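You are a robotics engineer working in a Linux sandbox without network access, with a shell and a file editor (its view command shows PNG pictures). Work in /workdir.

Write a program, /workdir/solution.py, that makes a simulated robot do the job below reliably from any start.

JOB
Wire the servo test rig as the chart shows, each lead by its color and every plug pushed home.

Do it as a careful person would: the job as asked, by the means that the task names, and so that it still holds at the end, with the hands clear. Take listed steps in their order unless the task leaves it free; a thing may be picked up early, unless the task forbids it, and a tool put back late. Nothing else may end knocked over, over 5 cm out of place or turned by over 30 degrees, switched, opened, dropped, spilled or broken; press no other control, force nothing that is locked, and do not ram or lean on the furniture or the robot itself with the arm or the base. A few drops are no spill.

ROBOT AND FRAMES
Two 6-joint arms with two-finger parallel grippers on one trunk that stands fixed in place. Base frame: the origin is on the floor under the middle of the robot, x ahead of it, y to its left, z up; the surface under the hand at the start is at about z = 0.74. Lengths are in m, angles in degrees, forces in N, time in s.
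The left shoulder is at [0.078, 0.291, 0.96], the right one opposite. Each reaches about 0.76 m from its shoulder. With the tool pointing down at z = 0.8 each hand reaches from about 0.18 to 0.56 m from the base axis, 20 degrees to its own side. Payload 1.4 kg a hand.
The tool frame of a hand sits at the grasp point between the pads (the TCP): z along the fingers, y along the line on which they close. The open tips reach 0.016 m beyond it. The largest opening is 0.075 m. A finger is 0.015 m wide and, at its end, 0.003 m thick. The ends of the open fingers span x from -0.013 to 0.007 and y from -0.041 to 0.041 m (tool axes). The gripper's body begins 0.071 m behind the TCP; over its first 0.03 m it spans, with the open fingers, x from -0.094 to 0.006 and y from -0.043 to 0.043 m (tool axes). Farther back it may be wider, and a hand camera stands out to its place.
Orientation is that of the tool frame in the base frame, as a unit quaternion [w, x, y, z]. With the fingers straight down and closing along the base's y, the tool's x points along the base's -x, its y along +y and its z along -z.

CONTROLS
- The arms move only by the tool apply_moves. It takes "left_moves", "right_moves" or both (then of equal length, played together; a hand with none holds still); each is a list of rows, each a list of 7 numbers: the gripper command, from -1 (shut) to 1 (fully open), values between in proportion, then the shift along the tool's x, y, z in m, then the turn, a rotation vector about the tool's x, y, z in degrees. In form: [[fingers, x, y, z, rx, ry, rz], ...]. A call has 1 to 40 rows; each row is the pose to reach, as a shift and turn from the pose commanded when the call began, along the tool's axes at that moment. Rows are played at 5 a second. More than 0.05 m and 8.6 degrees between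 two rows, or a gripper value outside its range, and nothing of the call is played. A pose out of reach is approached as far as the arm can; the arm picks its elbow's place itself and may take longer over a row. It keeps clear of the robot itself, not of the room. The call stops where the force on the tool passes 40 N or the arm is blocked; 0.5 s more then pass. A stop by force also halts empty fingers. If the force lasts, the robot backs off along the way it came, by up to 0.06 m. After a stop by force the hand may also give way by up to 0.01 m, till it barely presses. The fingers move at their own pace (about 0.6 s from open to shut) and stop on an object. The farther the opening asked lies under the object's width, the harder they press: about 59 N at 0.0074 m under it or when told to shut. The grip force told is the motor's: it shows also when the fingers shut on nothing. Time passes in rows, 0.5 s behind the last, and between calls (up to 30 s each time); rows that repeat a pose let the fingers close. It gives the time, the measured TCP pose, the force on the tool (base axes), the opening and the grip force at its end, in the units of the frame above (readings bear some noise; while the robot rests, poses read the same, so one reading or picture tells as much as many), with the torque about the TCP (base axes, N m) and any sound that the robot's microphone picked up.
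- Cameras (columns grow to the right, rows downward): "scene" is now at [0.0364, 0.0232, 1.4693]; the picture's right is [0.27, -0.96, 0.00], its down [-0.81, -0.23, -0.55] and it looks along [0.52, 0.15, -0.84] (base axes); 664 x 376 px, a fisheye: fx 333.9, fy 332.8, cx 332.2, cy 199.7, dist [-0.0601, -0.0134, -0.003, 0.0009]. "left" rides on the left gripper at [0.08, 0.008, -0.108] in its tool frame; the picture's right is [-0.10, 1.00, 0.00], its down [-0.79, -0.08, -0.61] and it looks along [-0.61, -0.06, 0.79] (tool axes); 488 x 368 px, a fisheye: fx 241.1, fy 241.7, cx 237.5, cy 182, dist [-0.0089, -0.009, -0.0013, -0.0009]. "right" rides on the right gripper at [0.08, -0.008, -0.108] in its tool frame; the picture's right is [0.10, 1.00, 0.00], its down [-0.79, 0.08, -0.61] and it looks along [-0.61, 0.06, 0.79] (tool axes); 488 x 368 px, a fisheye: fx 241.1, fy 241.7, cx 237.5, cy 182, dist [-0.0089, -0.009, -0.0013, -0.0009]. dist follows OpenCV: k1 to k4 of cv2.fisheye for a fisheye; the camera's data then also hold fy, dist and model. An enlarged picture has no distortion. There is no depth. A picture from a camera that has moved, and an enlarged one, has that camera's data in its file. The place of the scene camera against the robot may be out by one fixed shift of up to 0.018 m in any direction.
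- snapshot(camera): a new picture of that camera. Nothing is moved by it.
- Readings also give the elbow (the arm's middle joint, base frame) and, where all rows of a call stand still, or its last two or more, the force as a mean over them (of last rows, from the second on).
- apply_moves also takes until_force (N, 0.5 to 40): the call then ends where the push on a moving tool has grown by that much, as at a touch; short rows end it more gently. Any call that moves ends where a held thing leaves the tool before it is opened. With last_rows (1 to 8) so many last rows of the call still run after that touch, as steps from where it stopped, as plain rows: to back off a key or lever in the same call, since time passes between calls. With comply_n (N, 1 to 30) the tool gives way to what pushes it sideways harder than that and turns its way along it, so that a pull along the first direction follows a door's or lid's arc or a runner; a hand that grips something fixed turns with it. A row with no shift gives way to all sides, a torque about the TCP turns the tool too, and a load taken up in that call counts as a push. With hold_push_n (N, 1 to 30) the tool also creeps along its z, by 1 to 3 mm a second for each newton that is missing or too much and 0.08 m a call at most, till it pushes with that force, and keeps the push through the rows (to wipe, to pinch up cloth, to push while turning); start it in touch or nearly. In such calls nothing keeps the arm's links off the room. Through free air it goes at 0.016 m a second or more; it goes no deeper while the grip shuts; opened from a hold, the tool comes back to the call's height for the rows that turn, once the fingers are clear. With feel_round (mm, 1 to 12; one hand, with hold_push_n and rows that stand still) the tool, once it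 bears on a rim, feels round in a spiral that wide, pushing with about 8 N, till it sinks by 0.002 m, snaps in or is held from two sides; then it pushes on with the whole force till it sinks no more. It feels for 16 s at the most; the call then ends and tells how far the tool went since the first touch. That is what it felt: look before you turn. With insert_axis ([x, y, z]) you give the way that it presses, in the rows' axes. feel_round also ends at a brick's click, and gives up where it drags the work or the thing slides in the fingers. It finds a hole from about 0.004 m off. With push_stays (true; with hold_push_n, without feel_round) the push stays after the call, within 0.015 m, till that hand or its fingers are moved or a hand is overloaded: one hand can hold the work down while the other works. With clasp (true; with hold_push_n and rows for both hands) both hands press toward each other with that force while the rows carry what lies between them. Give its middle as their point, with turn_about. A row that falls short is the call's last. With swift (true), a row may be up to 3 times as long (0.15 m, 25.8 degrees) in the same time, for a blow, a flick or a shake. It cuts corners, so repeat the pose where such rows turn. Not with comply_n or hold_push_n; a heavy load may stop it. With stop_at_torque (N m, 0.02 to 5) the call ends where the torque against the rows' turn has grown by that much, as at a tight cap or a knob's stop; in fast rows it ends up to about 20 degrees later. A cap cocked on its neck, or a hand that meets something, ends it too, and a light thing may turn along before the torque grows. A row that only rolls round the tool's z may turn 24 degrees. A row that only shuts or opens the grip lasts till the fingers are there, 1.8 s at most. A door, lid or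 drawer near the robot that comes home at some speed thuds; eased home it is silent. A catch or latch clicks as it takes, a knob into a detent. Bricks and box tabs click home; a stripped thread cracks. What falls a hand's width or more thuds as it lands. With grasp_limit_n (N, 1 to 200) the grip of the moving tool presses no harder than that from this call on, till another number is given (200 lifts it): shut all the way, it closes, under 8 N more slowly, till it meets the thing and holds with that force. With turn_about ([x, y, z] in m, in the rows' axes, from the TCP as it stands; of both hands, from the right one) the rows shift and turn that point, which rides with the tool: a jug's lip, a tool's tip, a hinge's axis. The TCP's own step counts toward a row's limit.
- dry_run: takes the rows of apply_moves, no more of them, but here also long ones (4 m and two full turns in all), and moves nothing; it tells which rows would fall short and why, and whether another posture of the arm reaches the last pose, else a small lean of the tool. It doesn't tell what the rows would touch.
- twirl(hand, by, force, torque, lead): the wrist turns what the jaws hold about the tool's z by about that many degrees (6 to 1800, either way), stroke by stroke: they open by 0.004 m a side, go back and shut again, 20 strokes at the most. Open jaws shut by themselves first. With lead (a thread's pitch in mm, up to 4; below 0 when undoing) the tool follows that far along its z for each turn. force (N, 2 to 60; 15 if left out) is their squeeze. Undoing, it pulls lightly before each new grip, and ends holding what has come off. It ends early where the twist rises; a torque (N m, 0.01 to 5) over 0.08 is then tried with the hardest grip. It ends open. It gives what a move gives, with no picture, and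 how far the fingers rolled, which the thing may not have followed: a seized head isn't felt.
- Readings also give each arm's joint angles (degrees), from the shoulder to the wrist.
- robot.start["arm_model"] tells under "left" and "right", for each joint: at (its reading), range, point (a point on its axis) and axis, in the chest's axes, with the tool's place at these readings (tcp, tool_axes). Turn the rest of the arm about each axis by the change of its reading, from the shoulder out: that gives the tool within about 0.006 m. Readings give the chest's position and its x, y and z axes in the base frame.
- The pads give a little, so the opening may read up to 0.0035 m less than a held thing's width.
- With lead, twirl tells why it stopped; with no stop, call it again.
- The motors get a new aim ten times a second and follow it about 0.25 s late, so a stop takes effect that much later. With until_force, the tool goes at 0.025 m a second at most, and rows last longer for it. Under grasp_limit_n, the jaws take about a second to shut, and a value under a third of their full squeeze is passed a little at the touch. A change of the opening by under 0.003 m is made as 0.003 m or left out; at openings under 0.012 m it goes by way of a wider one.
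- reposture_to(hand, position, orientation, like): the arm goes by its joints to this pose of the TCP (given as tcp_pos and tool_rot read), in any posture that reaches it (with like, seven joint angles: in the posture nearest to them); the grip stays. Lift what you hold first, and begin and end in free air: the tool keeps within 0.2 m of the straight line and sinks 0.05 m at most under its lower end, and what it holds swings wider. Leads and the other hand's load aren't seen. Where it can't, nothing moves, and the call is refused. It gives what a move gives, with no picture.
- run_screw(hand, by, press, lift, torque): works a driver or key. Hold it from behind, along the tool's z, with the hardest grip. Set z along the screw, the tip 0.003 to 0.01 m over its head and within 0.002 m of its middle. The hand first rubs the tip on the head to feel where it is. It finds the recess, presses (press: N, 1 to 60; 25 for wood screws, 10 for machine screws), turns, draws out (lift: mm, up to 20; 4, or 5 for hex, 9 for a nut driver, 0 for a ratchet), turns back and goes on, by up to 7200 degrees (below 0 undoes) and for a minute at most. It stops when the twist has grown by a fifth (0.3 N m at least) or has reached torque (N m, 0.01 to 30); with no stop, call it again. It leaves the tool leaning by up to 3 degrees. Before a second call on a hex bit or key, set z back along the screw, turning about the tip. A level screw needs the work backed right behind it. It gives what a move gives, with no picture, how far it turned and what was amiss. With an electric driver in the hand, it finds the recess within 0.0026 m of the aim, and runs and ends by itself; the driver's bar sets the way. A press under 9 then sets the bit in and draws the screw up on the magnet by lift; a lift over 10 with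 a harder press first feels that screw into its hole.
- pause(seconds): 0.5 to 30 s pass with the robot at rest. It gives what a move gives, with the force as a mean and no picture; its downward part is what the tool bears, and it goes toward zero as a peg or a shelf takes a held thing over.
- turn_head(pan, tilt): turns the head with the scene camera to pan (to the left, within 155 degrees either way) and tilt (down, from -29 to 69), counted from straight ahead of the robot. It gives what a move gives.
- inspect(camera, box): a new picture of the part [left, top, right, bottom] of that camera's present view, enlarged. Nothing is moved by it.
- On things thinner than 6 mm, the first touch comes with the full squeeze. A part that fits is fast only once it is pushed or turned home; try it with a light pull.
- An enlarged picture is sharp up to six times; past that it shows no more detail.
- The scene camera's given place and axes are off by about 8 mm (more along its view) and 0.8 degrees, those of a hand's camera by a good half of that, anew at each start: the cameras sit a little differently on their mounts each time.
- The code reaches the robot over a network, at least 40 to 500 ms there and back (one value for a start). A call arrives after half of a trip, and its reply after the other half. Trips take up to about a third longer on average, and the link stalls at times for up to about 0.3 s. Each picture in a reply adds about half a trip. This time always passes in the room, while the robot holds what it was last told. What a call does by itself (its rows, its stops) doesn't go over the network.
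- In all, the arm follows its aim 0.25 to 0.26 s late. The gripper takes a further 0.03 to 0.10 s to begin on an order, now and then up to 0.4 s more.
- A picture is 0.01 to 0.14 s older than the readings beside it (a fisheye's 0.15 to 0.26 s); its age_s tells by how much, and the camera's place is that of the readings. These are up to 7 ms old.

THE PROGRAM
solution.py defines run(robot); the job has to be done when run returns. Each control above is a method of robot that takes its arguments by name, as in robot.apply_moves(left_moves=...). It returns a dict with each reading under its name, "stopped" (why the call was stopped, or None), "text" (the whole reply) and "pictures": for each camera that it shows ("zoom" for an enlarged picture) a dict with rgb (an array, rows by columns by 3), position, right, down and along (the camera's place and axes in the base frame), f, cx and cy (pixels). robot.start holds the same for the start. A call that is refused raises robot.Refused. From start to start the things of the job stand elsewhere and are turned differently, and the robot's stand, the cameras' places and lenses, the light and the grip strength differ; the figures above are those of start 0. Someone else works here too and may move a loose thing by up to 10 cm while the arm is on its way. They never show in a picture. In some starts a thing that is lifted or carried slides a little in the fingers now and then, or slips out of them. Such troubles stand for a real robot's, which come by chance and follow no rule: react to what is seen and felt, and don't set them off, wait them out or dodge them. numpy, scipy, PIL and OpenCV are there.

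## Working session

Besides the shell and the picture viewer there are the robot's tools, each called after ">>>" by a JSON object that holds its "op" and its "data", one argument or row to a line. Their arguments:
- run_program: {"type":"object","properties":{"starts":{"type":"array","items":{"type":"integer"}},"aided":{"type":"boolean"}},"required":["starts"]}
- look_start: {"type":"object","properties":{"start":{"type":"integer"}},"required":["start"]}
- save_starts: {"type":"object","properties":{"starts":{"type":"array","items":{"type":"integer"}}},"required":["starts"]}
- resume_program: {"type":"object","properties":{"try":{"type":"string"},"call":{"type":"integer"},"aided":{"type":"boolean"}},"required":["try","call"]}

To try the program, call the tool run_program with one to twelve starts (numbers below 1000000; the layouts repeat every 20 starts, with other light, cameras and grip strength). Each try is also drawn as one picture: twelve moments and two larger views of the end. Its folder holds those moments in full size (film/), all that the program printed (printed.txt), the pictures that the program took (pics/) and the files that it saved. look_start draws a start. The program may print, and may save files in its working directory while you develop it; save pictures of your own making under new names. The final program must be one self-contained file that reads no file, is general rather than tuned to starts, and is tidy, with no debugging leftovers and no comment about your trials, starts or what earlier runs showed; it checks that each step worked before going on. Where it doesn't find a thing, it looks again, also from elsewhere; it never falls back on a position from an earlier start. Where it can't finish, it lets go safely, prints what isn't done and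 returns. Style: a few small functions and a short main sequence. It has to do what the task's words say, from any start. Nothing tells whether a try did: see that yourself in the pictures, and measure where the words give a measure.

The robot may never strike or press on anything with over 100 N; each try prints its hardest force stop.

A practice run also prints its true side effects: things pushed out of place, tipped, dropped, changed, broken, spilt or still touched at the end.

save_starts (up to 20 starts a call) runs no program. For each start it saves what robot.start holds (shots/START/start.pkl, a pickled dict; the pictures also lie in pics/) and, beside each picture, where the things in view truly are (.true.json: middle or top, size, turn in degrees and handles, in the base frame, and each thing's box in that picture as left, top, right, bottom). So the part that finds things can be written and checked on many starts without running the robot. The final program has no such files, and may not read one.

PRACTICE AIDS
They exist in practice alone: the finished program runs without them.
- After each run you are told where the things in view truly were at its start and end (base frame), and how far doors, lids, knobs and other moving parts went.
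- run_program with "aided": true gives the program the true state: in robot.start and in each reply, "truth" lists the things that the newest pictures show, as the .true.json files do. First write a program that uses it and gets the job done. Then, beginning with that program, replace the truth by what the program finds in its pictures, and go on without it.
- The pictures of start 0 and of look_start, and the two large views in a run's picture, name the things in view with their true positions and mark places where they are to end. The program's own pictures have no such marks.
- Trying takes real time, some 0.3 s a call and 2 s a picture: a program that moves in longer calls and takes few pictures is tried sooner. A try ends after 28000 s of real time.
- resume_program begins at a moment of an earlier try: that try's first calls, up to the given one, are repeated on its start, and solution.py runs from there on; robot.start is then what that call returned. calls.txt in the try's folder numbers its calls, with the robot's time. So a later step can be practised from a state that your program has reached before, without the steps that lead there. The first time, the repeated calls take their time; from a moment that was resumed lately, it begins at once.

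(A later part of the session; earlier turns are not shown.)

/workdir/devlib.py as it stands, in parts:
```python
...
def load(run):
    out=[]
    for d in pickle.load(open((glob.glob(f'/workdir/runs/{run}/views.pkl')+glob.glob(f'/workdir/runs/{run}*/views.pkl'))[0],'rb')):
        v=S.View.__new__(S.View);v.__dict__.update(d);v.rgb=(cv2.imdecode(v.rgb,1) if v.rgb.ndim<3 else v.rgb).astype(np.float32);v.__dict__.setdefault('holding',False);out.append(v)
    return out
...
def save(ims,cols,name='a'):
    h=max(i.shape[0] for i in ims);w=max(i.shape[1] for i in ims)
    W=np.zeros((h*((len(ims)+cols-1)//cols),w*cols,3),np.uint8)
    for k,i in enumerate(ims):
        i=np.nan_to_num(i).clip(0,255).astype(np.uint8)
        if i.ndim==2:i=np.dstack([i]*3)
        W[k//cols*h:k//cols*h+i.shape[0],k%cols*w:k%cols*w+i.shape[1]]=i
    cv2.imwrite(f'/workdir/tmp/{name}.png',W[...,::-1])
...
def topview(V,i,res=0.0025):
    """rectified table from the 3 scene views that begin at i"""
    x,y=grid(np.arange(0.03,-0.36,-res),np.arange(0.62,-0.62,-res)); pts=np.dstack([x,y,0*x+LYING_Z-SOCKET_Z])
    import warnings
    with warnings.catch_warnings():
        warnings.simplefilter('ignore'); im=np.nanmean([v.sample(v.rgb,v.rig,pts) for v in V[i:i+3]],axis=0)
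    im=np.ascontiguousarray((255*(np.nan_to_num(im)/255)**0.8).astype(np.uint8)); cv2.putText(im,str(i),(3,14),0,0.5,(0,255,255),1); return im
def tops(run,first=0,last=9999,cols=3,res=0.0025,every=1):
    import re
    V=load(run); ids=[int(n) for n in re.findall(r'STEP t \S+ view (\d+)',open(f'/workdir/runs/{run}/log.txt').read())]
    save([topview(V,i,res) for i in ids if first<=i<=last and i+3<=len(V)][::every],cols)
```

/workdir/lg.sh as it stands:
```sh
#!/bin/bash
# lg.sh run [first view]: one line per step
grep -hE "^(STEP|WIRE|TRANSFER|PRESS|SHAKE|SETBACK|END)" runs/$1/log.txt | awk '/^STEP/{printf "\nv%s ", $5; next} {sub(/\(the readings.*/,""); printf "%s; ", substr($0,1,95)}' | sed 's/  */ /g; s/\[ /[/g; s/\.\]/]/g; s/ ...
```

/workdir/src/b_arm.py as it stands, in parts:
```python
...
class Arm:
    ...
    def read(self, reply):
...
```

```bash
cd /workdir; for s in 21 23 44 25 27 29 50 51 35 36; do echo "== $s: $(grep -c ^STEP runs/027_start$s/log.txt) steps; $(grep pinched runs/027_start$s/log.txt | awk '{printf "%s ", $2}')"; done; cat > tmp/sh.py <<'EOF'
from devlib import *
import re
ims=[]
for s in (21,23,44,25,27,29,50,51,35,36):
    run='027_start%d'%s; V=load(run); ids=[int(n) for n in re.findall(r'STEP t \S+ view (\d+)',open(f'/workdir/runs/{run}/log.txt').read())]
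    for i in ids[:3]:
        im=topview(V,i,0.002)[:,100:500].copy(); cv2.putText(im,str(s),(3,30),0,0.5,(0,255,255),1); ims.append(im)
save(ims,3)
EOF
rm tmp/a.png; ./py tmp/sh.py
```

```text
== 21: 35 steps; 0.0027 0.0027 0.0024 
== 23: 40 steps; 0.0022 0.0022 0.0 0.0 0.0022 0.0019 0.0007 
== 44: 27 steps; 
== 25: 20 steps; 
== 27: 41 steps; 0.002 0.0023 0.0029 
== 29: 26 steps; 0.0028 
== 50: 40 steps; 0.0026 0.0029 0.0029 0.0031 
== 51: 40 steps; 0.0024 0.0024 0.0014 0.0027 0.0031 
== 35: 46 steps; 0.0022 0.0022 0.0025 
== 36: 54 steps; 0.0027 0.0027 0.0019 
```

View /workdir/tmp/a.png

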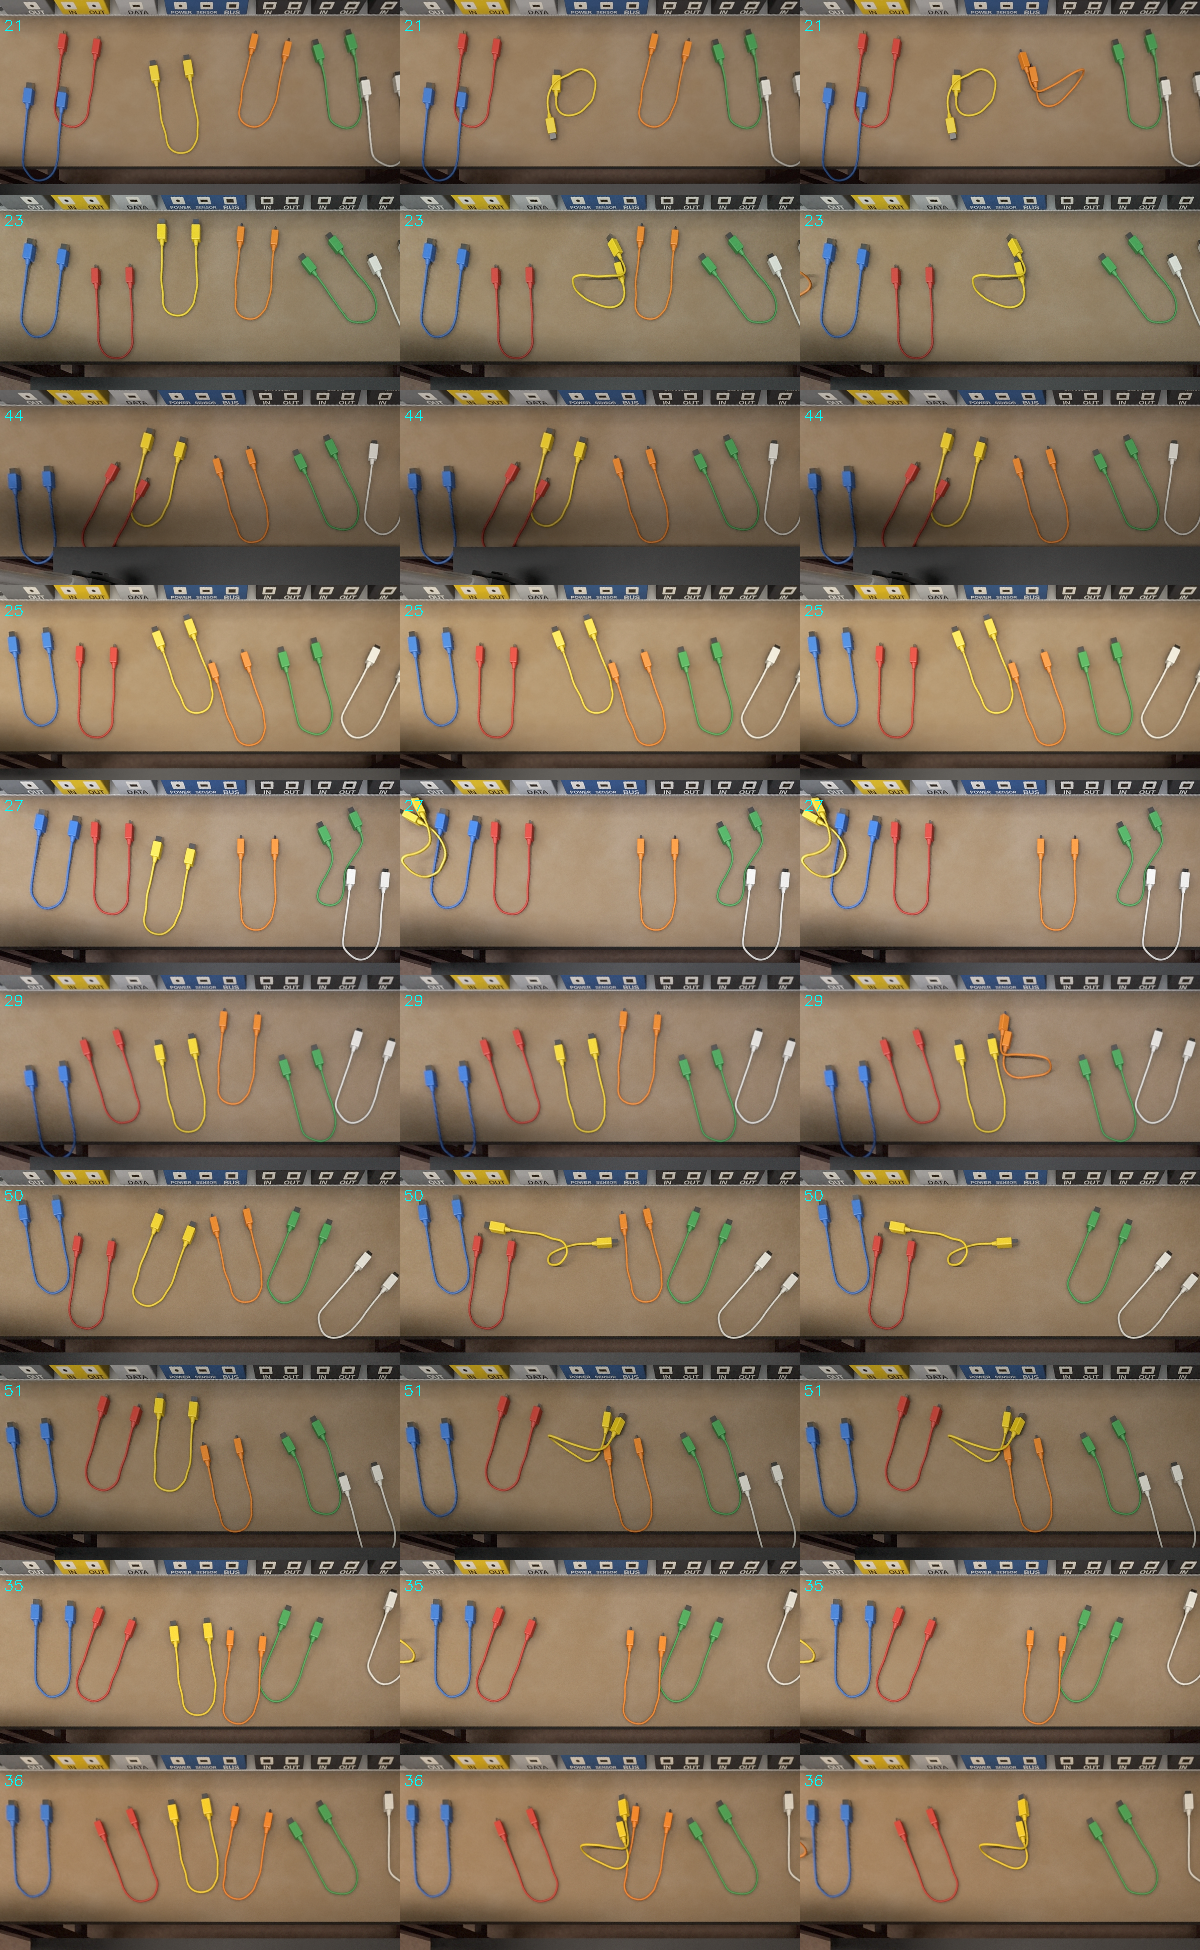

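```bash
cd /workdir && sed -i 's/cut -c1-140/sed "s\/the fingers do not get round.*\/no fit\/; s\/does not sit right in the fingers\/width\/; s\/something lies on\/covered\/; s\/ left \/ l \/; s\/ right \/ r \/; s\/\\\\.[0-9][0-9]* \/ \/g" | cut -c1-110/' lg.sh; for s in 21 23 27 50; do echo "== $s"; ./lg.sh 027_start$s | grep -E '!!|PRESS|SHAKE|END'; done
```

```text
== 21
v11 SHAKE yellow [-269 45.78] >[-140 40] right; 
v14 SHAKE orange [-219 -81.26] >[-140 -120] right; 
v95 W yellow [-137 108] >11 r b-7 0.06; !! covered the yellow plug; 
v99 !! no hand can move the yellow plug; 
v102 SHAKE yellow [-146 32.44] >[-140 180] left; 
v105 T yellow [-100 199] >[-75 -80] 28 l 0 -0.06; !! covered the yellow plug; 
v170 W orange [-91 -22] >2 l b-11 -0.12; !! has moved; 
v177 W orange [-102 -12] >2 l b-11 -0.12; !! width; 
v183 W orange [-118 -10] >2 l b-11 -0.12; !! has moved; 
v190 T orange [-118 -8] >[-95 220] -1 l 1 -0.12; !! stopped in row 3 (left hand): the force on the tool passed
v239 W white [-83 100] >3 l b-20 0; !! covered the white plug; 
v243 PRESS white 5 right; 
v262 W white [-62 82] >3 l b-20 0; !! covered the white plug; 
v266 PRESS white 5 right; 
v335 END t 2460.6; 
== 23
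v11 SHAKE yellow [-207 67.89] >[-140 60] left; 
v14 SHAKE orange [-214 -78.08] >[-140 420] left; 
v56 W yellow [-123 -20] >11 r b13 0.06; !! covered the yellow plug; 
v60 W yellow [-75 -8] >10 r b21 0.2; !! covered the yellow plug; 
v64 SHAKE yellow [-151 72.71] >[-140 60] left; !! the yellow cable is not in the fingers; 
v67 SHAKE yellow [-180 60 ] >[-140 40] left; !! the yellow cable is not in the fingers; 
v70 W yellow [-87 -38] >10 r b21 0.2; !! covered the yellow plug; 
v74 T yellow [-138 -44] >[-125 -360] -1 r 4 -0.2; !! is not where it was; 
v78 SHAKE yellow [-198 33.89] >[-140 -40] left; 
v81 W yellow [-41 -102] >11 r b13 0.06; !! width; 
v88 !! no hand can move the yellow plug; 
v91 SHAKE yellow [-144 -58.67] >[-140 -40] left; 
v150 W orange [-77 496] >2 l b8 -0.09; !! width; 
v156 W orange [-122 485] >4 l b-14 0.12; !! stopped in row 2 (left hand): the force on the tool passed its lim
v162 W orange [-99 475] >2 l b8 -0.09; !! no fit
v178 T orange [-129 388] >[-125 120] -1 l 4 -0.12; !! no fit
v263 T yellow [-99 28] >[-95 -80] 85 l 2 0; !! is not where it was; 
v267 T yellow [-99 28] >[-95 -80] 56 l 3 0; !! is not where it was; 
v271 T yellow [-99 28] >[-95 -80] 85 l 2 0; !! is not where it was; 
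v275 !! no hand can move the yellow plug; 
v278 SHAKE yellow [-114 -66.63] >[-140 -260] left; !! the yellow cable is not in the fingers; 
v281 T yellow [-84 5] >[-95 -340] -30 l 0 0.06; !! is not where it was; 
v285 T yellow [-84 5] >[-95 -340] -30 l 0 0.06; !! is not where it was; 
v289 T yellow [-84 5] >[-95 -340] -30 l 0 0.06; !! is not where it was; 
v293 !! no hand can take the yellow cable; END t 2268.1; 
== 27
v11 SHAKE yellow [-268 123.04] >[-140 400] left; 
v14 SHAKE orange [-266 -94 ] >[-140 -20] left; !! out of reach; 
v17 !! no hand can move the yellow plug; 
v20 T yellow [-56 368] >[-95 420] 1 l 0 -0.12; !! no fit
v27 T yellow [-89 347] >[-95 500] 1 l 0 0; !! is not where it was; 
v31 T yellow [-59 407] >[-95 500] 1 l 0 0; !! no fit
v38 T yellow [-85 353] >[-95 500] 1 l 0 0; !! is not where it was; 
v42 T yellow [-138 389] >[-95 500] 1 l 1 0; !! is not where it was; 
v46 T yellow [-139 387] >[-125 500] -28 l 3 0; !! is not where it was; 
v50 T yellow [-90 349] >[-95 500] 1 l 0 0; !! is not where it was; 
v54 T white [-171 -348] >[-95 -500] 1 r 0 0; !! out of reach; 
v141 T orange [-105 -129] >[-95 -500] 1 r 0 0.12; !! no fit
v151 T orange [-86 -103] >[-95 -500] 1 r 0 0.12; !! covered the orange plug; 
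v253 !! no hand can move the yellow plug; 
v256 SHAKE yellow [-112 254.04] >[-140 -260] left; 
v259 T yellow [-101 -307] >[-95 -340] 1 r 1 0; !! width; 
v265 W yellow [-91 -259] >10 r b22 -0.12; !! has moved; 
v273 W yellow [-96 -268] >10 r b22 -0.12; !! width; 
v281 SHAKE yellow [-195 -283.11] >[-140 -380] right; 
v284 T yellow [-128 -399] >[-125 -280] -56 r 2 0; !! is not where it was; 
v288 W yellow [-128 -398] >10 r b22 0; !! is not where it was; 
v292 T yellow [-128 -399] >[-95 -240] -28 r 5 0; !! is not where it was; 
v303 W yellow [-94 -331] >10 r b22 0; !! width; 
v311 W yellow [-156 -395] >11 r b14 -0.12; !! out of reach; 
v315 W yellow [-156 -395] >11 r b14 -0.12; !! out of reach; END t 2768.4; 
== 50
v11 SHAKE yellow [-237 134.46] >[-140 80] left; 
v14 SHAKE orange [-228 -80.96] >[-140 -420] right; 
v98 T yellow [-115 13] >[-125 -180] 1 l 0 0.12; !! width; 
v110 T yellow [-151 -146] >[-95 -320] 1 r 1 0; !! covered the yellow plug; 
v114 W yellow [-79 -85] >10 r b10 0.09; !! has slipped out; 
v122 W yellow [-86 -267] >11 r b1 0; !! no fit
v159 T blue [-154 -228] >[-95 -80] -85 r 2 0; !! covered the blue plug; 
v163 !! no hand can move the blue plug; 
v166 !! no hand can take the blue cable; 
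v169 SHAKE blue [-110 -224 ] >[-140 60] right; 
v172 W blue [-129 4] >7 r b28 0; !! covered the blue plug; 
v176 W blue [-96 40] >6 l b-34 -0.12; !! covered the blue plug; 
v180 SHAKE blue [-87 86.25] >[-140 -60] left; 
v205 !! no hand can move the blue plug; 
v208 PRESS blue 6 right; !! is not where it was; 
v212 PRESS blue 6 right; !! is not where it was; 
v277 !! no hand can move the blue plug; 
v280 PRESS blue 6 left; !! is not where it was; 
v284 !! no hand can move the blue plug; 
v287 PRESS blue 6 left; !! has slid in the fingers; 
v296 W blue [-154 -66] >7 r b28 0; !! has moved; 
v305 W blue [-154 -70] >7 r b28 0; !! width; 
v311 W blue [-109 -45] >6 r b35 0.12; !! has slid in the fingers; 
v319 T blue [-232 -55] >[-95 -120] 1 r 1 0; !! width; 
v325 T orange [-89 -458] >[-75 100] 1 r 0 -0.16; !! width; END t 2422.0; 
```

```bash
cd /workdir && for s in 44 29 51 35 36; do echo "== $s"; ./lg.sh 027_start$s | grep -E '!!|PRESS|SHAKE|END'; done; grep -h "stopped" runs/027*/log.txt | cut -c1-200
```

```text
== 44
v11 !! no hand can take the yellow cable; 
v14 !! no hand can take the orange cable; 
v41 W green [-115 -180] >8 l b-35 0; !! out of reach; 
v250 END t 1696.2; 
== 29
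v11 SHAKE yellow [-269 22 ] >[-140 -420] right; !! out of reach; 
v14 SHAKE orange [-224 -41.6] >[-140 -40] left; 
v56 W yellow [-114 34] >11 r b14 0.06; !! no fit
v63 W yellow [-114 34] >11 r b14 0.06; !! stopped in row 2 (right hand): the force on the tool passed its limi
v89 W yellow [-90 -243] >10 r b23 0; !! has slid in the fingers; 
v164 !! no hand can move the orange plug; 
v167 PRESS orange 2 left; 
v260 END t 1857.5; 
== 51
v11 SHAKE yellow [-218 83.92] >[-140 60] left; 
v14 SHAKE orange [-269 -79.86] >[-140 -420] right; !! out of reach; 
v90 T yellow [-122 100] >[-155 -240] 57 l 2 0; !! is not where it was; 
v94 T yellow [-122 100] >[-155 -240] 28 l 3 0; !! is not where it was; 
v98 T yellow [-122 100] >[-155 -240] 28 l 4 0; !! is not where it was; 
v102 T yellow [-91 -15] >[-95 -340] 0 l 0 0.06; !! width; 
v109 T yellow [-79 9] >[-95 -260] 0 l 0 -0.09; !! width; 
v116 SHAKE yellow [-141 78.79] >[-140 120] left; 
v119 T yellow [-124 172] >[-95 -260] 0 l 0 -0.09; !! is not where it was; 
v123 T yellow [-123 172] >[-125 -260] 0 l 1 -0.09; !! is not where it was; 
v127 T yellow [-123 172] >[-125 -260] 57 l 4 -0.09; !! is not where it was; 
v131 T yellow [-130 57] >[-95 -340] 0 l 0 0.06; !! no fit
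v142 T yellow [-127 59] >[-125 -280] 0 l 1 0.2; !! no fit
v149 T yellow [-169 107] >[-125 -280] 0 l 1 0.2; !! is not where it was; 
v153 T yellow [-169 110] >[-155 -360] 57 l 4 0.09; !! is not where it was; 
v157 T yellow [-169 107] >[-125 -280] 0 l 1 0.2; !! is not where it was; 
v161 SHAKE yellow [-155 146.39] >[-140 180] left; !! the yellow cable is not in the fingers; 
v164 T yellow [-119 52] >[-95 -340] 0 l 0 0.06; !! no fit
v172 SHAKE yellow [-155 74.94] >[-140 120] left; 
v267 T yellow [-77 124] >[-95 -340] 0 l 0 0.06; !! width; 
v275 T yellow [-145 133] >[-95 -260] 0 l 0 0.2; !! width; 
v283 T yellow [-141 136] >[-125 -260] 0 l 1 0.2; !! is not where it was; 
v287 T yellow [-142 135] >[-155 -340] 57 l 4 0.06; !! is not where it was; 
v291 SHAKE yellow [-107 123.54] >[-140 -300] left; 
v294 W white [-60 -277] >3 l b5 -0.12; !! out of reach; 
v298 W white [-59 -277] >3 l b5 -0.12; !! out of reach; END t 2239.5; 
== 35
v11 SHAKE yellow [-269 46.09] >[-140 400] left; 
v14 SHAKE orange [-269 -26 ] >[-140 -20] left; !! out of reach; 
v109 W blue [-75 348] >6 l b-33 -0.06; !! stopped in row 16 (left hand): the held thing left the tool; the com
v122 W blue [-139 91] >7 r b27 0.06; !! covered the blue plug; 
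v132 SHAKE blue [-268 175.38] >[-140 -60] left; !! out of reach; 
v141 SHAKE blue [-244 112 ] >[-140 -60] left; 
v182 W blue [-146 -42] >6 r b33 0; !! width; 
v188 W blue [-146 -42] >6 r b33 0; !! width; 
v194 T blue [-146 -42] >[-75 -20] 85 l 2 0; !! width; 
v201 PRESS blue 7 right; 
v241 W red [-68 114] >0 l b11 -0.09; !! width; 
v247 W red [-67 115] >0 l b11 -0.09; !! width; 
v253 T red [-67 116] >[-95 340] -1 l 0 -0.09; !! width; 
v259 W red [-58 -94] >1 l b2 0.09; !! is not where it was; 
v263 W red [-56 -98] >1 l b2 0.09; !! is not where it was; 
v267 !! no hand can move the red plug; 
v270 SHAKE red [-155 -1 ] >[-140 340] left; 
v340 !! no hand can move the yellow plug; 
v343 T yellow [-77 459] >[-155 -120] -1 l 0 -0.06; !! no fit
v350 T yellow [-89 465] >[-155 -120] -1 l 1 -0.06; !! covered the yellow plug; 
v354 T yellow [-168 420] >[-155 -120] -1 l 0 -0.06; !! is not where it was; 
v358 T yellow [-168 421] >[-155 -120] -1 l 1 -0.06; !! is not where it was; 
v362 T yellow [-168 421] >[-155 -120] 57 l 4 -0.06; !! is not where it was; 
v366 T yellow [-89 465] >[-155 -120] -1 l 0 -0.06; !! covered the yellow plug; 
v370 T yellow [-169 420] >[-155 -120] -1 l 0 -0.06; !! is not where it was; 
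v374 T yellow [-168 421] >[-155 -120] -1 l 1 -0.06; !! is not where it was; END t 2732.3; 
== 36
v11 SHAKE yellow [-241 18.23] >[-140 20] left; 
v14 SHAKE orange [-255 -51.71] >[-140 420] left; 
v55 W yellow [-118 -24] >11 r b14 0.06; !! covered the yellow plug; 
v59 W yellow [-155 46] >10 r b22 -0.09; !! covered the yellow plug; 
v63 SHAKE yellow [-191 -19.16] >[-140 -40] left; 
v88 W yellow [-130 -286] >10 r b22 0; !! width; 
v97 PRESS yellow 11 right; 
v111 W yellow [-128 -281] >10 r b22 0; !! width; 
v117 W yellow [-128 -279] >10 r b22 0; !! width; 
v124 T yellow [-129 -278] >[-125 -260] 30 l 5 0; !! covered the yellow plug; 
v128 PRESS yellow 11 right; 
v153 W yellow [-127 -329] >10 r b22 0; !! width; 
v160 PRESS yellow 11 right; 
v181 T yellow [-98 -287] >[-75 -260] 1 l 0 0; !! is not where it was; 
v213 W orange [-64 475] >4 l b-11 -0.12; !! width; 
v219 W orange [-65 473] >4 l b-11 -0.12; !! width; 
v289 T yellow [-98 -287] >[-125 -320] 1 r 1 0; !! width; 
v295 T yellow [-97 -290] >[-125 -260] -56 r 2 0; !! width; 
v303 PRESS yellow 11 right; 
v322 T yellow [-132 -402] >[-125 -280] -56 r 2 0; !! width; 
v330 PRESS yellow 11 right; 
v351 W yellow [-74 -273] >10 r b22 0; !! width; 
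v357 PRESS yellow 11 right; 
v371 T yellow [-129 -380] >[-125 -280] -56 r 2 0; !! width; 
v377 PRESS yellow 11 right; 
v399 T yellow [-94 -292] >[-75 -260] 1 l 0 0; !! is not where it was; 
v411 W yellow [-126 -319] >10 r b22 0; !! width; 
v417 W yellow [-127 -320] >10 r b22 0; !! width; 
v463 W yellow [-92 -287] >10 r b22 0; !! width; 
v469 T yellow [-92 -285] >[-95 -260] 1 r 1 0; !! width; 
v475 PRESS yellow 11 right; 
v490 T yellow [-115 -372] >[-125 -280] -56 r 2 0; !! stopped in row 12 (right hand): the held thing l the tool
   !! left 487.9 ['heard: snap', 'stopped in row 15 (left hand): the arm was blocked; the commanded pose is now the measured one']
   !! left 567.5 ['heard: snap', 'stopped in row 15 (left hand): the arm was blocked; the commanded pose is now the measured one']
   !! right 727.6 ['heard: snap', 'stopped in row 16 (right hand): the arm was blocked; the commanded pose is now the measured one']
   !! right 1043.6 ['heard: snap', 'stopped in row 15 (right hand): the arm was blocked; the commanded pose is now the measured one']
   !! right 1254.2 ['stopped in row 14 (right hand): the arm was blocked; the commanded pose is now the measured one']
   !! right 1296.2 ['stopped in row 14 (right hand): the arm was blocked; the commanded pose is now the measured one']
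   !! right 1331.0 ['heard: snap', 'stopped in row 15 (right hand): the arm was blocked; the commanded pose is now the measured one']
   !! left 1516.6 ['stopped in row 3 (left hand): the force on the tool passed its limit at 40 N (the readings are from after the stop); the commanded pose is now the measured one']
SETBACK orange stopped in row 3 (left hand): the force on the tool passed its limit at 40 N (the readings are from after the stop); the commanded pose is now the measured one
   !! left 1627.2 ['heard: snap', 'stopped in row 16 (left hand): the arm was blocked; the commanded pose is now the measured one']
   !! left 1212.0 ['heard: snap', 'stopped in row 16 (left hand): the arm was blocked; the commanded pose is now the measured one']
   !! left 1296.7 ['stopped in row 2 (left hand): the force on the tool passed its limit at 40 N (the readings are from after the stop); the commanded pose is now the measured one']
SETBACK orange stopped in row 2 (left hand): the force on the tool passed its limit at 40 N (the readings are from after the stop); the commanded pose is now the measured one
   !! left 1684.1 ['heard: snap', 'stopped in row 15 (left hand): the arm was blocked; the commanded pose is now the measured one']
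   !! left 1783.3 ['heard: snap', 'stopped in row 15 (left hand): the arm was blocked; the commanded pose is now the measured one']
   !! left 1968.1 ['heard: snap', 'stopped in row 15 (left hand): the arm was blocked; the commanded pose is now the measured one']
   !! left 608.5 ['heard: snap', 'stopped in row 15 (left hand): the arm was blocked; the commanded pose is now the measured one']
   !! left 684.5 ['heard: snap', 'stopped in row 15 (left hand): the arm was blocked; the commanded pose is now the measured one']
   !! right 799.8 ['heard: snap', 'stopped in row 15 (right hand): the arm was blocked; the commanded pose is now the measured one']
   !! right 885.8 ['heard: snap', 'stopped in row 15 (right hand): the arm was blocked; the commanded pose is now the measured one']
   !! left 983.4 ['heard: snap', 'stopped in row 15 (left hand): the arm was blocked; the commanded pose is now the measured one']
   !! left 1422.8 ['heard: snap', 'stopped in row 15 (left hand): the arm was blocked; the commanded pose is now the measured one']
   !! left 1121.4 ['heard: snap', 'stopped in row 15 (left hand): the arm was blocked; the commanded pose is now the measured one']
   !! left 1231.7 ['heard: snap', 'stopped in row 16 (left hand): the arm was blocked; the commanded pose is now the measured one']
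   !! left 1868.3 ['heard: snap', 'stopped in row 16 (left hand): the arm was blocked; the commanded pose is now the measured one']
   !! left 2065.5 ['heard: snap', 'stopped in row 15 (left hand): the arm was blocked; the commanded pose is now the measured one']
   !! left 2167.8 ['heard: snap', 'stopped in row 15 (left hand): the arm was blocked; the commanded pose is now the measured one']
   !! right 569.9 ['stopped in row 2 (right hand): the force on the tool passed its limit at 40 N (the readings are from after the stop); the commanded pose is now the measured one']
SETBACK yellow stopped in row 2 (right hand): the force on the tool passed its limit at 40 N (the readings are from after the stop); the commanded pose is now the measured one
   !! right 727.9 ['heard: snap', 'stopped in row 16 (right hand): the arm was blocked; the commanded pose is now the measured one']
   !! left 1131.7 ['heard: snap', 'stopped in row 16 (left hand): the arm was blocked; the commanded pose is now the measured one']
   !! left 1228.0 ['heard: snap', 'stopped in row 15 (left hand): the arm was blocked; the commanded pose is now the measured one']
   !! left 1348.2 ['heard: snap', 'stopped in row 15 (left hand): the arm was blocked; the commanded pose is now the measured one']
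   !! left 1420.9 ['heard: snap', 'stopped in row 16 (left hand): the arm was blocked; the commanded pose is now the measured one']
   !! left 1765.8 ['heard: snap', 'stopped in row 15 (left hand): the arm was blocked; the commanded pose is now the measured one']
   !! left 1849.0 ['heard: snap', 'stopped in row 16 (left hand): the arm was blocked; the commanded pose is now the measured one']
   !! left 477.1 ['heard: snap', 'stopped in row 15 (left hand): the arm was blocked; the commanded pose is now the measured one']
   !! left 552.8 ['heard: snap', 'stopped in row 15 (left hand): the arm was blocked; the commanded pose is now the measured one']
   !! left 641.6 ['heard: snap', 'stopped in row 15 (left hand): the arm was blocked; the commanded pose is now the measured one']
   !! left 760.2 ['heard: thud', 'stopped in row 16 (left hand): the held thing left the tool; the commanded pose is now the measured one']
SETBACK blue stopped in row 16 (left hand): the held thing left the tool; the commanded pose is now the measured one
   !! left 2051.2 ['heard: snap', 'stopped in row 15 (left hand): the arm was blocked; the commanded pose is now the measured one']
   !! left 2120.9 ['heard: snap', 'stopped in row 16 (left hand): the arm was blocked; the commanded pose is now the measured one']
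   !! left 2263.5 ['heard: snap', 'stopped in row 16 (left hand): the arm was blocked; the commanded pose is now the measured one']
   !! right 937.4 ['heard: snap', 'stopped in row 15 (right hand): the arm was blocked; the commanded pose is now the measured one']
   !! right 1191.6 ['stopped in row 15 (right hand): the arm was blocked; the commanded pose is now the measured one']
   !! right 1198.0 ['heard: snap', 'stopped in row 15 (right hand): the arm was blocked; the commanded pose is now the measured one']
   !! right 1436.0 ['heard: snap', 'stopped in row 15 (right hand): the arm was blocked; the commanded pose is now the measured one']
   !! left 1704.7 ['heard: snap', 'stopped in row 16 (left hand): the arm was blocked; the commanded pose is now the measured one']
   !! left 1948.2 ['heard: snap', 'stopped in row 15 (left hand): the arm was blocked; the commanded pose is now the measured one']
   !! right 2466.2 ['stopped in row 15 (right hand): the arm was blocked; the commanded pose is now the measured one']
   !! right 2472.5 ['heard: snap', 'stopped in row 15 (right hand): the arm was blocked; the commanded pose is now the measured one']
   !! right 2855.0 ['heard: snap', 'stopped in row 15 (right hand): the arm was blocked; the commanded pose is now the measured one']
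   !! right 3002.1 ['stopped in row 15 (right hand): the arm was blocked; the commanded pose is now the measured one']
   !! right 3008.5 ['heard: snap', 'stopped in row 14 (right hand): the arm was blocked; the commanded pose is now the measured one']
   !! left 3410.2 ['heard: snap', 'stopped in row 15 (left hand): the arm was blocked; the commanded pose is now the measured one']
   !! right 3726.0 ['stopped in row 15 (right hand): the arm was blocked; the commanded pose is now the measured one']
   !! right 3732.3 ['heard: snap', 'stopped in row 15 (right hand): the arm was blocked; the commanded pose is now the measured one']
   !! right 3789.5 ['stopped in row 12 (right hand): the held thing left the tool; the commanded pose is now the measured one']
SETBACK yellow stopped in row 12 (right hand): the held thing left the tool; the commanded pose is now the measured one
   !! left 1036.3 ['heard: snap', 'stopped in row 15 (left hand): the arm was blocked; the commanded pose is now the measured one']
   !! left 1611.6 ['heard: snap', 'stopped in row 15 (left hand): the arm was blocked; the commanded pose is now the measured one']
   !! left 1688.0 ['heard: snap', 'stopped in row 16 (left hand): the arm was blocked; the commanded pose is now the measured one']
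   !! left 635.0 ['heard: snap', 'stopped in row 15 (left hand): the arm was blocked; the commanded pose is now the measured one']
   !! left 707.9 ['heard: snap', 'stopped in row 15 (left hand): the arm was blocked; the commanded pose is now the measured one']
   !! right 1108.7 ['heard: snap', 'stopped in row 16 (right hand): the arm was blocked; the commanded pose is now the measured one']
   !! right 1193.3 ['heard: snap', 'stopped in row 16 (right hand): the arm was blocked; the commanded pose is now the measured one']
   !! right 1704.8 ['stopped in row 15 (right hand): the arm was blocked; the commanded pose is now the measured one']
   !! right 1710.9 ['heard: snap', 'stopped in row 15 (right hand): the arm was blocked; the commanded pose is now the measured one']
   !! left 1922.3 ['heard: snap', 'stopped in row 15 (left hand): the arm was blocked; the commanded pose is now the measured one']
   !! left 1308.0 ['stopped in row 8 (left hand): the force on the tool passed its limit at 40 N (the readings are from after the stop); the commanded pose is now the measured one']
   !! left 1481.4 ['heard: snap', 'stopped in row 16 (left hand): the arm was blocked; the commanded pose is now the measured one']
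   !! left 1558.6 ['heard: snap', 'stopped in row 15 (left hand): the arm was blocked; the commanded pose is now the measured one']
   !! left 1882.0 ['heard: snap', 'stopped in row 15 (left hand): the arm was blocked; the commanded pose is now the measured one']
   !! left 1962.4 ['heard: snap', 'stopped in row 16 (left hand): the arm was blocked; the commanded pose is now the measured one']
```

```bash
cd /workdir && wc -l src/*.py && cat build.sh && cat src/a_base.py src/b_arm.py
```

```text
   103 src/a_base.py
   183 src/b_arm.py
   146 src/c_view.py
   102 src/d_cal.py
   202 src/e_plug.py
   142 src/f_site.py
   357 src/g_hand.py
   330 src/h_plan.py
    48 src/x_carry.py
    31 src/x_data.py
    12 src/x_dry.py
   125 src/x_exp.py
    23 src/x_fric.py
    46 src/x_hang.py
    44 src/x_key.py
    18 src/x_land.py
    68 src/x_push.py
    52 src/x_res.py
   103 src/x_scan.py
    66 src/x_setup.py
    13 src/x_shake.py
    46 src/z_dev.py
  2260 total
#!/bin/bash
cd /workdir/src && cat a_base.py b_arm.py c_view.py d_cal.py e_plug.py f_site.py g_hand.py h_plan.py z_dev.py "$@" > ../solution.py
"""Wire the servo test rig: six leads, each into its two sockets as the chart shows."""
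from collections import Counter, namedtuple
from contextlib import contextmanager, suppress
from functools import cache, partial
from itertools import product, takewhile

import cv2
import numpy as np
from numpy.linalg import inv, norm
from scipy.ndimage import distance_transform_edt, gaussian_filter1d, maximum_filter
from scipy.optimize import least_squares
from scipy.spatial.transform import Rotation

# The rig's frame: origin in the middle of the row of sockets, x into the devices, y left, z up.
TABLE_Z, TABLE_EDGE = 0.74, -0.29
SOCKET_Z = 0.776
DEVICE_TOP = 0.07
SOCKET_Y = 0.3425 - np.cumsum([0, 71, 48, 81, 85, 50, 50, 71, 48, 62, 48, 71]) / 1000
BARREL, FLAT, BLOCK = (0.0035, 0.0035), (0.00695, 0.00315), (0.00685, 0.0048)
HOLES = [BARREL] * 3 + [FLAT, BARREL, FLAT] + [BLOCK] * 6      # half width, half height
PLATE = (0.012, 0.010)
POWER_OUT, STOP_IN, STOP_OUT, FORCE_DATA, MOTOR_POWER, MOTOR_SENSOR, MOTOR_BUS, \
    SHOULDER_IN, SHOULDER_OUT, ELBOW_IN, ELBOW_OUT, WRIST_IN = range(12)
CHART = {"red": (POWER_OUT, STOP_IN), "orange": (STOP_OUT, MOTOR_POWER),
         "white": (FORCE_DATA, MOTOR_SENSOR), "blue": (MOTOR_BUS, SHOULDER_IN),
         "green": (SHOULDER_OUT, ELBOW_IN), "yellow": (ELBOW_OUT, WRIST_IN)}
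COLOUR_OF = {socket: colour for colour, sockets in CHART.items() for socket in sockets}

# A plug's frame: origin in the middle of its body, x towards its pin, z up.
BODY_LENGTH, BODY_HEIGHT, SLEEVE_LENGTH = 0.030, 0.014, 0.011
ROUNDING, SLEEVE_RADII = 0.0026, (0.0043, 0.0028)
BODY_WIDTH = dict(red=0.014, orange=0.014, white=0.017, blue=0.017, green=0.017, yellow=0.017)
PIN_LENGTH = dict(red=0.009, orange=0.009, white=0.008, blue=0.012, green=0.012, yellow=0.012)

LYING_Z = TABLE_Z + BODY_HEIGHT / 2
# A finger's sections in the tool's frame: z, x of its front, thickness.
FINGER = [(0.016, -0.0038, 0.003), (0.003, -0.0153, 0.0053), (-0.009, -0.023, 0.0075), (-0.07, -0.07, 0.036)]
FINGER_BACK = 0.007
FULL_OPENING = 0.075


class Setback(Exception):
    """A step did not work; it may be tried again."""
    weight = 1


class DeadEnd(Setback):
    """A step cannot work while things lie as they do."""
    weight = 3


# ---------------------------------------------------------------- poses

def pose(rot, pos):
    out = np.eye(4)
    out[:3, :3], out[:3, 3] = rot, pos
    return out


def step(x=0.0, y=0.0, z=0.0, rx=0.0, ry=0.0, rz=0.0):
    """The pose of a shift and a rotation vector."""
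    return pose(cv2.Rodrigues(np.array([rx, ry, rz], float))[0], (x, y, z))


def as_step(t):
    return np.r_[t[:3, 3], Rotation.from_matrix(t[:3, :3]).as_rotvec()]


def transform(t, points):
    return np.asarray(points) @ t[:3, :3].T + t[:3, 3]


def apart(a, b):
    return norm(a[:3, 3] - b[:3, 3])


def heading(t):
    return np.arctan2(t[1, 0], t[0, 0])


def leaning(degrees):
    """The tool pointing down, leant forward."""
    return step(ry=np.pi - np.radians(degrees))


def grid(a, b):
    return np.meshgrid(a, b, indexing="ij")


def lattice(frame, reach, pitch):
    """Shifts on a grid that reaches so far along the frame's axes."""
    ranges = [np.arange(-r, r + pitch / 2, pitch) for r in reach]
    return np.stack(np.meshgrid(*ranges), -1).reshape(-1, 3) @ frame[:3, :3].T


def minimised(misses, x, scale):
    """The values near x with the least squared misses."""
    return x + scale * least_squares(lambda v: misses(x + scale * v), 0 * x, max_nfev=20).x


def softened(misses):
    """Large misses count little."""
    return np.sign(misses) * np.sqrt(np.log1p(misses ** 2))


# ---------------------------------------------------------------- arms

class Arm:
    """One arm. Poses are true ones: the readings are corrected by the joints' learnt zero errors."""
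    JOINTS, ELBOW, WRIST = [0, 1, 3, 4, 5, 6], 2, 3
    FRICTION = np.radians([0.45, 1.2, 1.0, 1.3, 0.8, 0.8])     # how far each joint trails its aim
    STIFFNESS = np.array([80, 80, 80, 10, 10, 10])            # N m / rad
    MARGINS = np.radians([[4, 4], [4, 4], [20, 6], [6, 4], [10, 10], [4, 4]])
    PARKED = np.radians([-80, 0, 95, 55, 90, 0])

    def __init__(self, robot, side):
        self.robot, self.side = robot, side
        model, chest = robot.start["arm_model"][side], np.array(robot.start["chest position"])
        self.q0 = np.radians(model["at"])[self.JOINTS]
        self.limits = np.radians(model["range"])[self.JOINTS] + self.MARGINS * (1, -1)
        self.pivots = np.array(model["point"])[self.JOINTS] + chest
        self.axes = np.array([a / norm(a) for a in np.array(model["axis"])[self.JOINTS]])
        self.tool0 = pose(Rotation.from_matrix(np.transpose(model["tool_axes"])).as_matrix(),
                          model["tcp"] + chest)
        self.zero_error, self.extra_lead = np.zeros(6), np.zeros((2, 6))
        self.opening, self.hold, self.table, self.heard = FULL_OPENING, None, None, set()
        self.read(robot.start)
        self.q_aim = self.q
        self.mount = inv(self.tool) @ camera_pose(robot.start["pictures"][side])

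    def forward(self, q):
        """The tool's pose and Jacobian at these joint angles."""
        t, pivots, axes = np.eye(4), [], []
        for pivot, axis, angle in zip(self.pivots, self.axes, q - self.q0):
            pivots.append(transform(t, pivot))
            axes.append(t[:3, :3] @ axis)
            rot = cv2.Rodrigues(axis * angle)[0]
            t = t @ pose(rot, pivot - rot @ pivot)
        t = t @ self.tool0
        return t, np.c_[np.cross(axes, t[:3, 3] - pivots), axes].T

    def inverse(self, goal, q):
        """The joint angles near q that give this pose, or None."""
        for _ in range(25):
            t, jac = self.forward(q)
            error = np.r_[goal[:3, 3] - t[:3, 3], as_step(goal @ inv(t))[3:]]
            if norm(error) < 2e-5:
                return q
            change = np.linalg.solve(jac.T @ jac + 1e-5 * np.eye(6), jac.T @ error)
            q = q + change * min(1, 0.4 / abs(change).max())
        return None

    def bearing(self, place):
        """The direction of a place as seen from the shoulder."""
        x, y = place[:2, 3] - self.pivots[0, :2]
        return np.arctan2(y, x)

    def solve(self, goal):
        """The motor angles for a true pose, or None if it is out of reach."""
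        q = self.inverse(goal, np.r_[self.bearing(goal) * self.axes[0, 2], np.radians([35, 105, 25, 90, 0])])
        if q is None:
            return None
        q = q - self.zero_error
        x, y, z = transform(self.forward(q)[0], (0, 0, -0.19))          # the wrist keeps off the trunk
        cramped = x < 0.225 and abs(y) < 0.5 and (z < 1.0 or q[self.ELBOW] > 2.5)
        return None if cramped or np.any((q < self.limits[:, 0]) | (q > self.limits[:, 1])) else q

    def reaches(self, *goals):
        return all(self.solve(goal) is not None for goal in goals)

    def joints_for(self, goal):
        q = self.solve(goal)
        if q is None:
            raise Setback("out of reach")
        return q

    def read(self, reply):
        w, *xyz = reply[self.side + "_tool_rot"]
        measured = pose(Rotation.from_quat([*xyz, w]).as_matrix(), reply[self.side + "_tcp_pos"])
        coarse = np.radians(reply[self.side + "_joint angles"])[self.JOINTS]
        fine = self.inverse(measured, coarse)
        self.q = coarse if fine is None else fine
        self.width = reply[self.side + "_grip_width"]
        self.heard |= {sound for line in reply["text"].splitlines() for sound in ("snap", "pop")
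                       if line.startswith("heard") and sound in line}
        self.reply = reply  # DEV

    def call(self, control, **arguments):
        try:
            reply = control(**arguments)
        except self.robot.Refused as refusal:
            raise Setback(str(refusal))
        self.read(reply)
        return reply

    @property
    def tool(self):
        return self.forward(self.q + self.zero_error)[0]

    def between(self, a, b):
        """Motor angles from a on to b, no farther apart than two rows may be."""
        change = as_step(inv(self.forward(a)[0]) @ self.forward(b)[0])
        if norm(change[:3]) < 0.045 and norm(change[3:]) < 0.125 and abs(b - a).max() < 0.2:
            return [b]
        return self.between(a, (a + b) / 2) + self.between((a + b) / 2, b)

    def play(self, path):
        """Send motor angles as rows."""
        fingers = 2 * self.opening / FULL_OPENING - 1
        path = [q for a, b in zip([self.q_aim, *path], path) for q in self.between(a, b)]
        while path:
            back = inv(self.forward(self.q_aim)[0])
            steps = takewhile(lambda s: norm(s[3:]) < 1.8, (as_step(back @ self.forward(q)[0]) for q in path[:40]))
            rows = [[fingers, *s[:3].tolist(), *np.degrees(s[3:]).tolist()] for s in steps]
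            reply = self.call(self.robot.apply_moves, **{self.side + "_moves": rows})
            self.q_aim, path = self.q if reply["stopped"] else path[len(rows) - 1], path[len(rows):]
            dev_move(self)  # DEV
            if reply["stopped"]:
                raise Setback(reply["stopped"])
            if "out of reach" in reply["text"]:
                self.posture(self.q)
                raise Setback("out of reach")

    def route(self, goals, stride):
        """Motor angles through these poses, in straight lines where the arm can."""
        path, last = [], self.forward(self.q_aim + self.zero_error)[0]
        for goal in goals:
            shift, turn = goal[:3, 3] - last[:3, 3], as_step(inv(last) @ goal)[3:]
            count = int(max(norm(shift) / stride, norm(turn) / 0.11)) + 1
            path += [self.solve(step(*shift * share) @ last @ step(0, 0, 0, *turn * share))
                     for share in np.arange(1, count + 1) / count]
            last = goal
        return [q for q in path[:-1] if q is not None] + [self.joints_for(last)]

    def move(self, *goals, stride=0.035):
        path = [self.q] + self.route(goals, stride)
        self.play(path[1:] + [path[-1] + 0.7 * self.FRICTION * np.tanh((path[-1] - path[-2]) / 0.005)])

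    def glide(self, *goals, stride=0.025):
        """A move smoothed over the six rows that a hanging lead takes for a swing, so that it hangs still."""
        path = self.route(goals, stride)
        path = [self.q_aim] * 5 + path + path[-1:] * 5
        self.play([np.mean(path[row:row + 6], axis=0) for row in range(len(path) - 5)])

    def approach(self, want, back):
        """Come to these motor angles from want + back, each joint one way and led by its friction."""
        way, leads = np.where(back > 0, -1, 1), (np.int32(back > 0), np.arange(6))
        end = want + way * self.FRICTION + self.extra_lead[leads]
        start = end - way * (np.maximum(abs(back), self.FRICTION) + 2 * self.FRICTION)
        self.play([(self.q_aim + start) / 2, start, start,
                   *(start + (end - start) * share for share in (0.35, 0.6, 0.75, 0.87, 0.95, 1))])
        dev_approach(self, want, way, back)  # DEV
        self.extra_lead[leads] += 0.4 * np.clip(want - self.q, -0.015, 0.015)
        self.extra_lead = np.clip(self.extra_lead, -0.03, 0.03)

    def posture(self, q):
        """Go to these motor angles, whatever the arm was last told."""
        goal = self.forward(q)[0]
        reply = self.call(self.robot.reposture_to, hand=self.side, position=goal[:3, 3].tolist(),
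                          orientation=np.roll(Rotation.from_matrix(goal[:3, :3]).as_quat(), 1).tolist(),
                          like=np.insert(np.degrees(q), 2, 0).tolist())
        self.q_aim = self.q if reply["stopped"] else q
        dev_move(self)  # DEV

    def park(self):
        """Swing out of the scene camera's way; tells whether the arm got there."""
        try:
            self.posture(self.PARKED)
        except Setback:
            with suppress(Setback):
                self.play([np.r_[self.q[0], self.PARKED[1:]], self.PARKED])
        return abs(self.q - self.PARKED).max() < 0.2

    def grip(self, opening):
        """Let the joints go slack where they stand, and set the fingers."""
        self.opening = opening
        self.play([self.q] * 3)

    def look(self, point, half_angle):
        """A picture from the hand's camera, once the arm is at rest."""
        self.call(self.robot.pause, seconds=0.5)
        camera = self.tool @ self.mount
        view = View(zoom(self.robot, self.side, camera, point, half_angle), camera, self.table)
        view.q, view.tool, view.width = self.q, self.tool, self.width
        dev_view(self, view)  # DEV
        return view
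```

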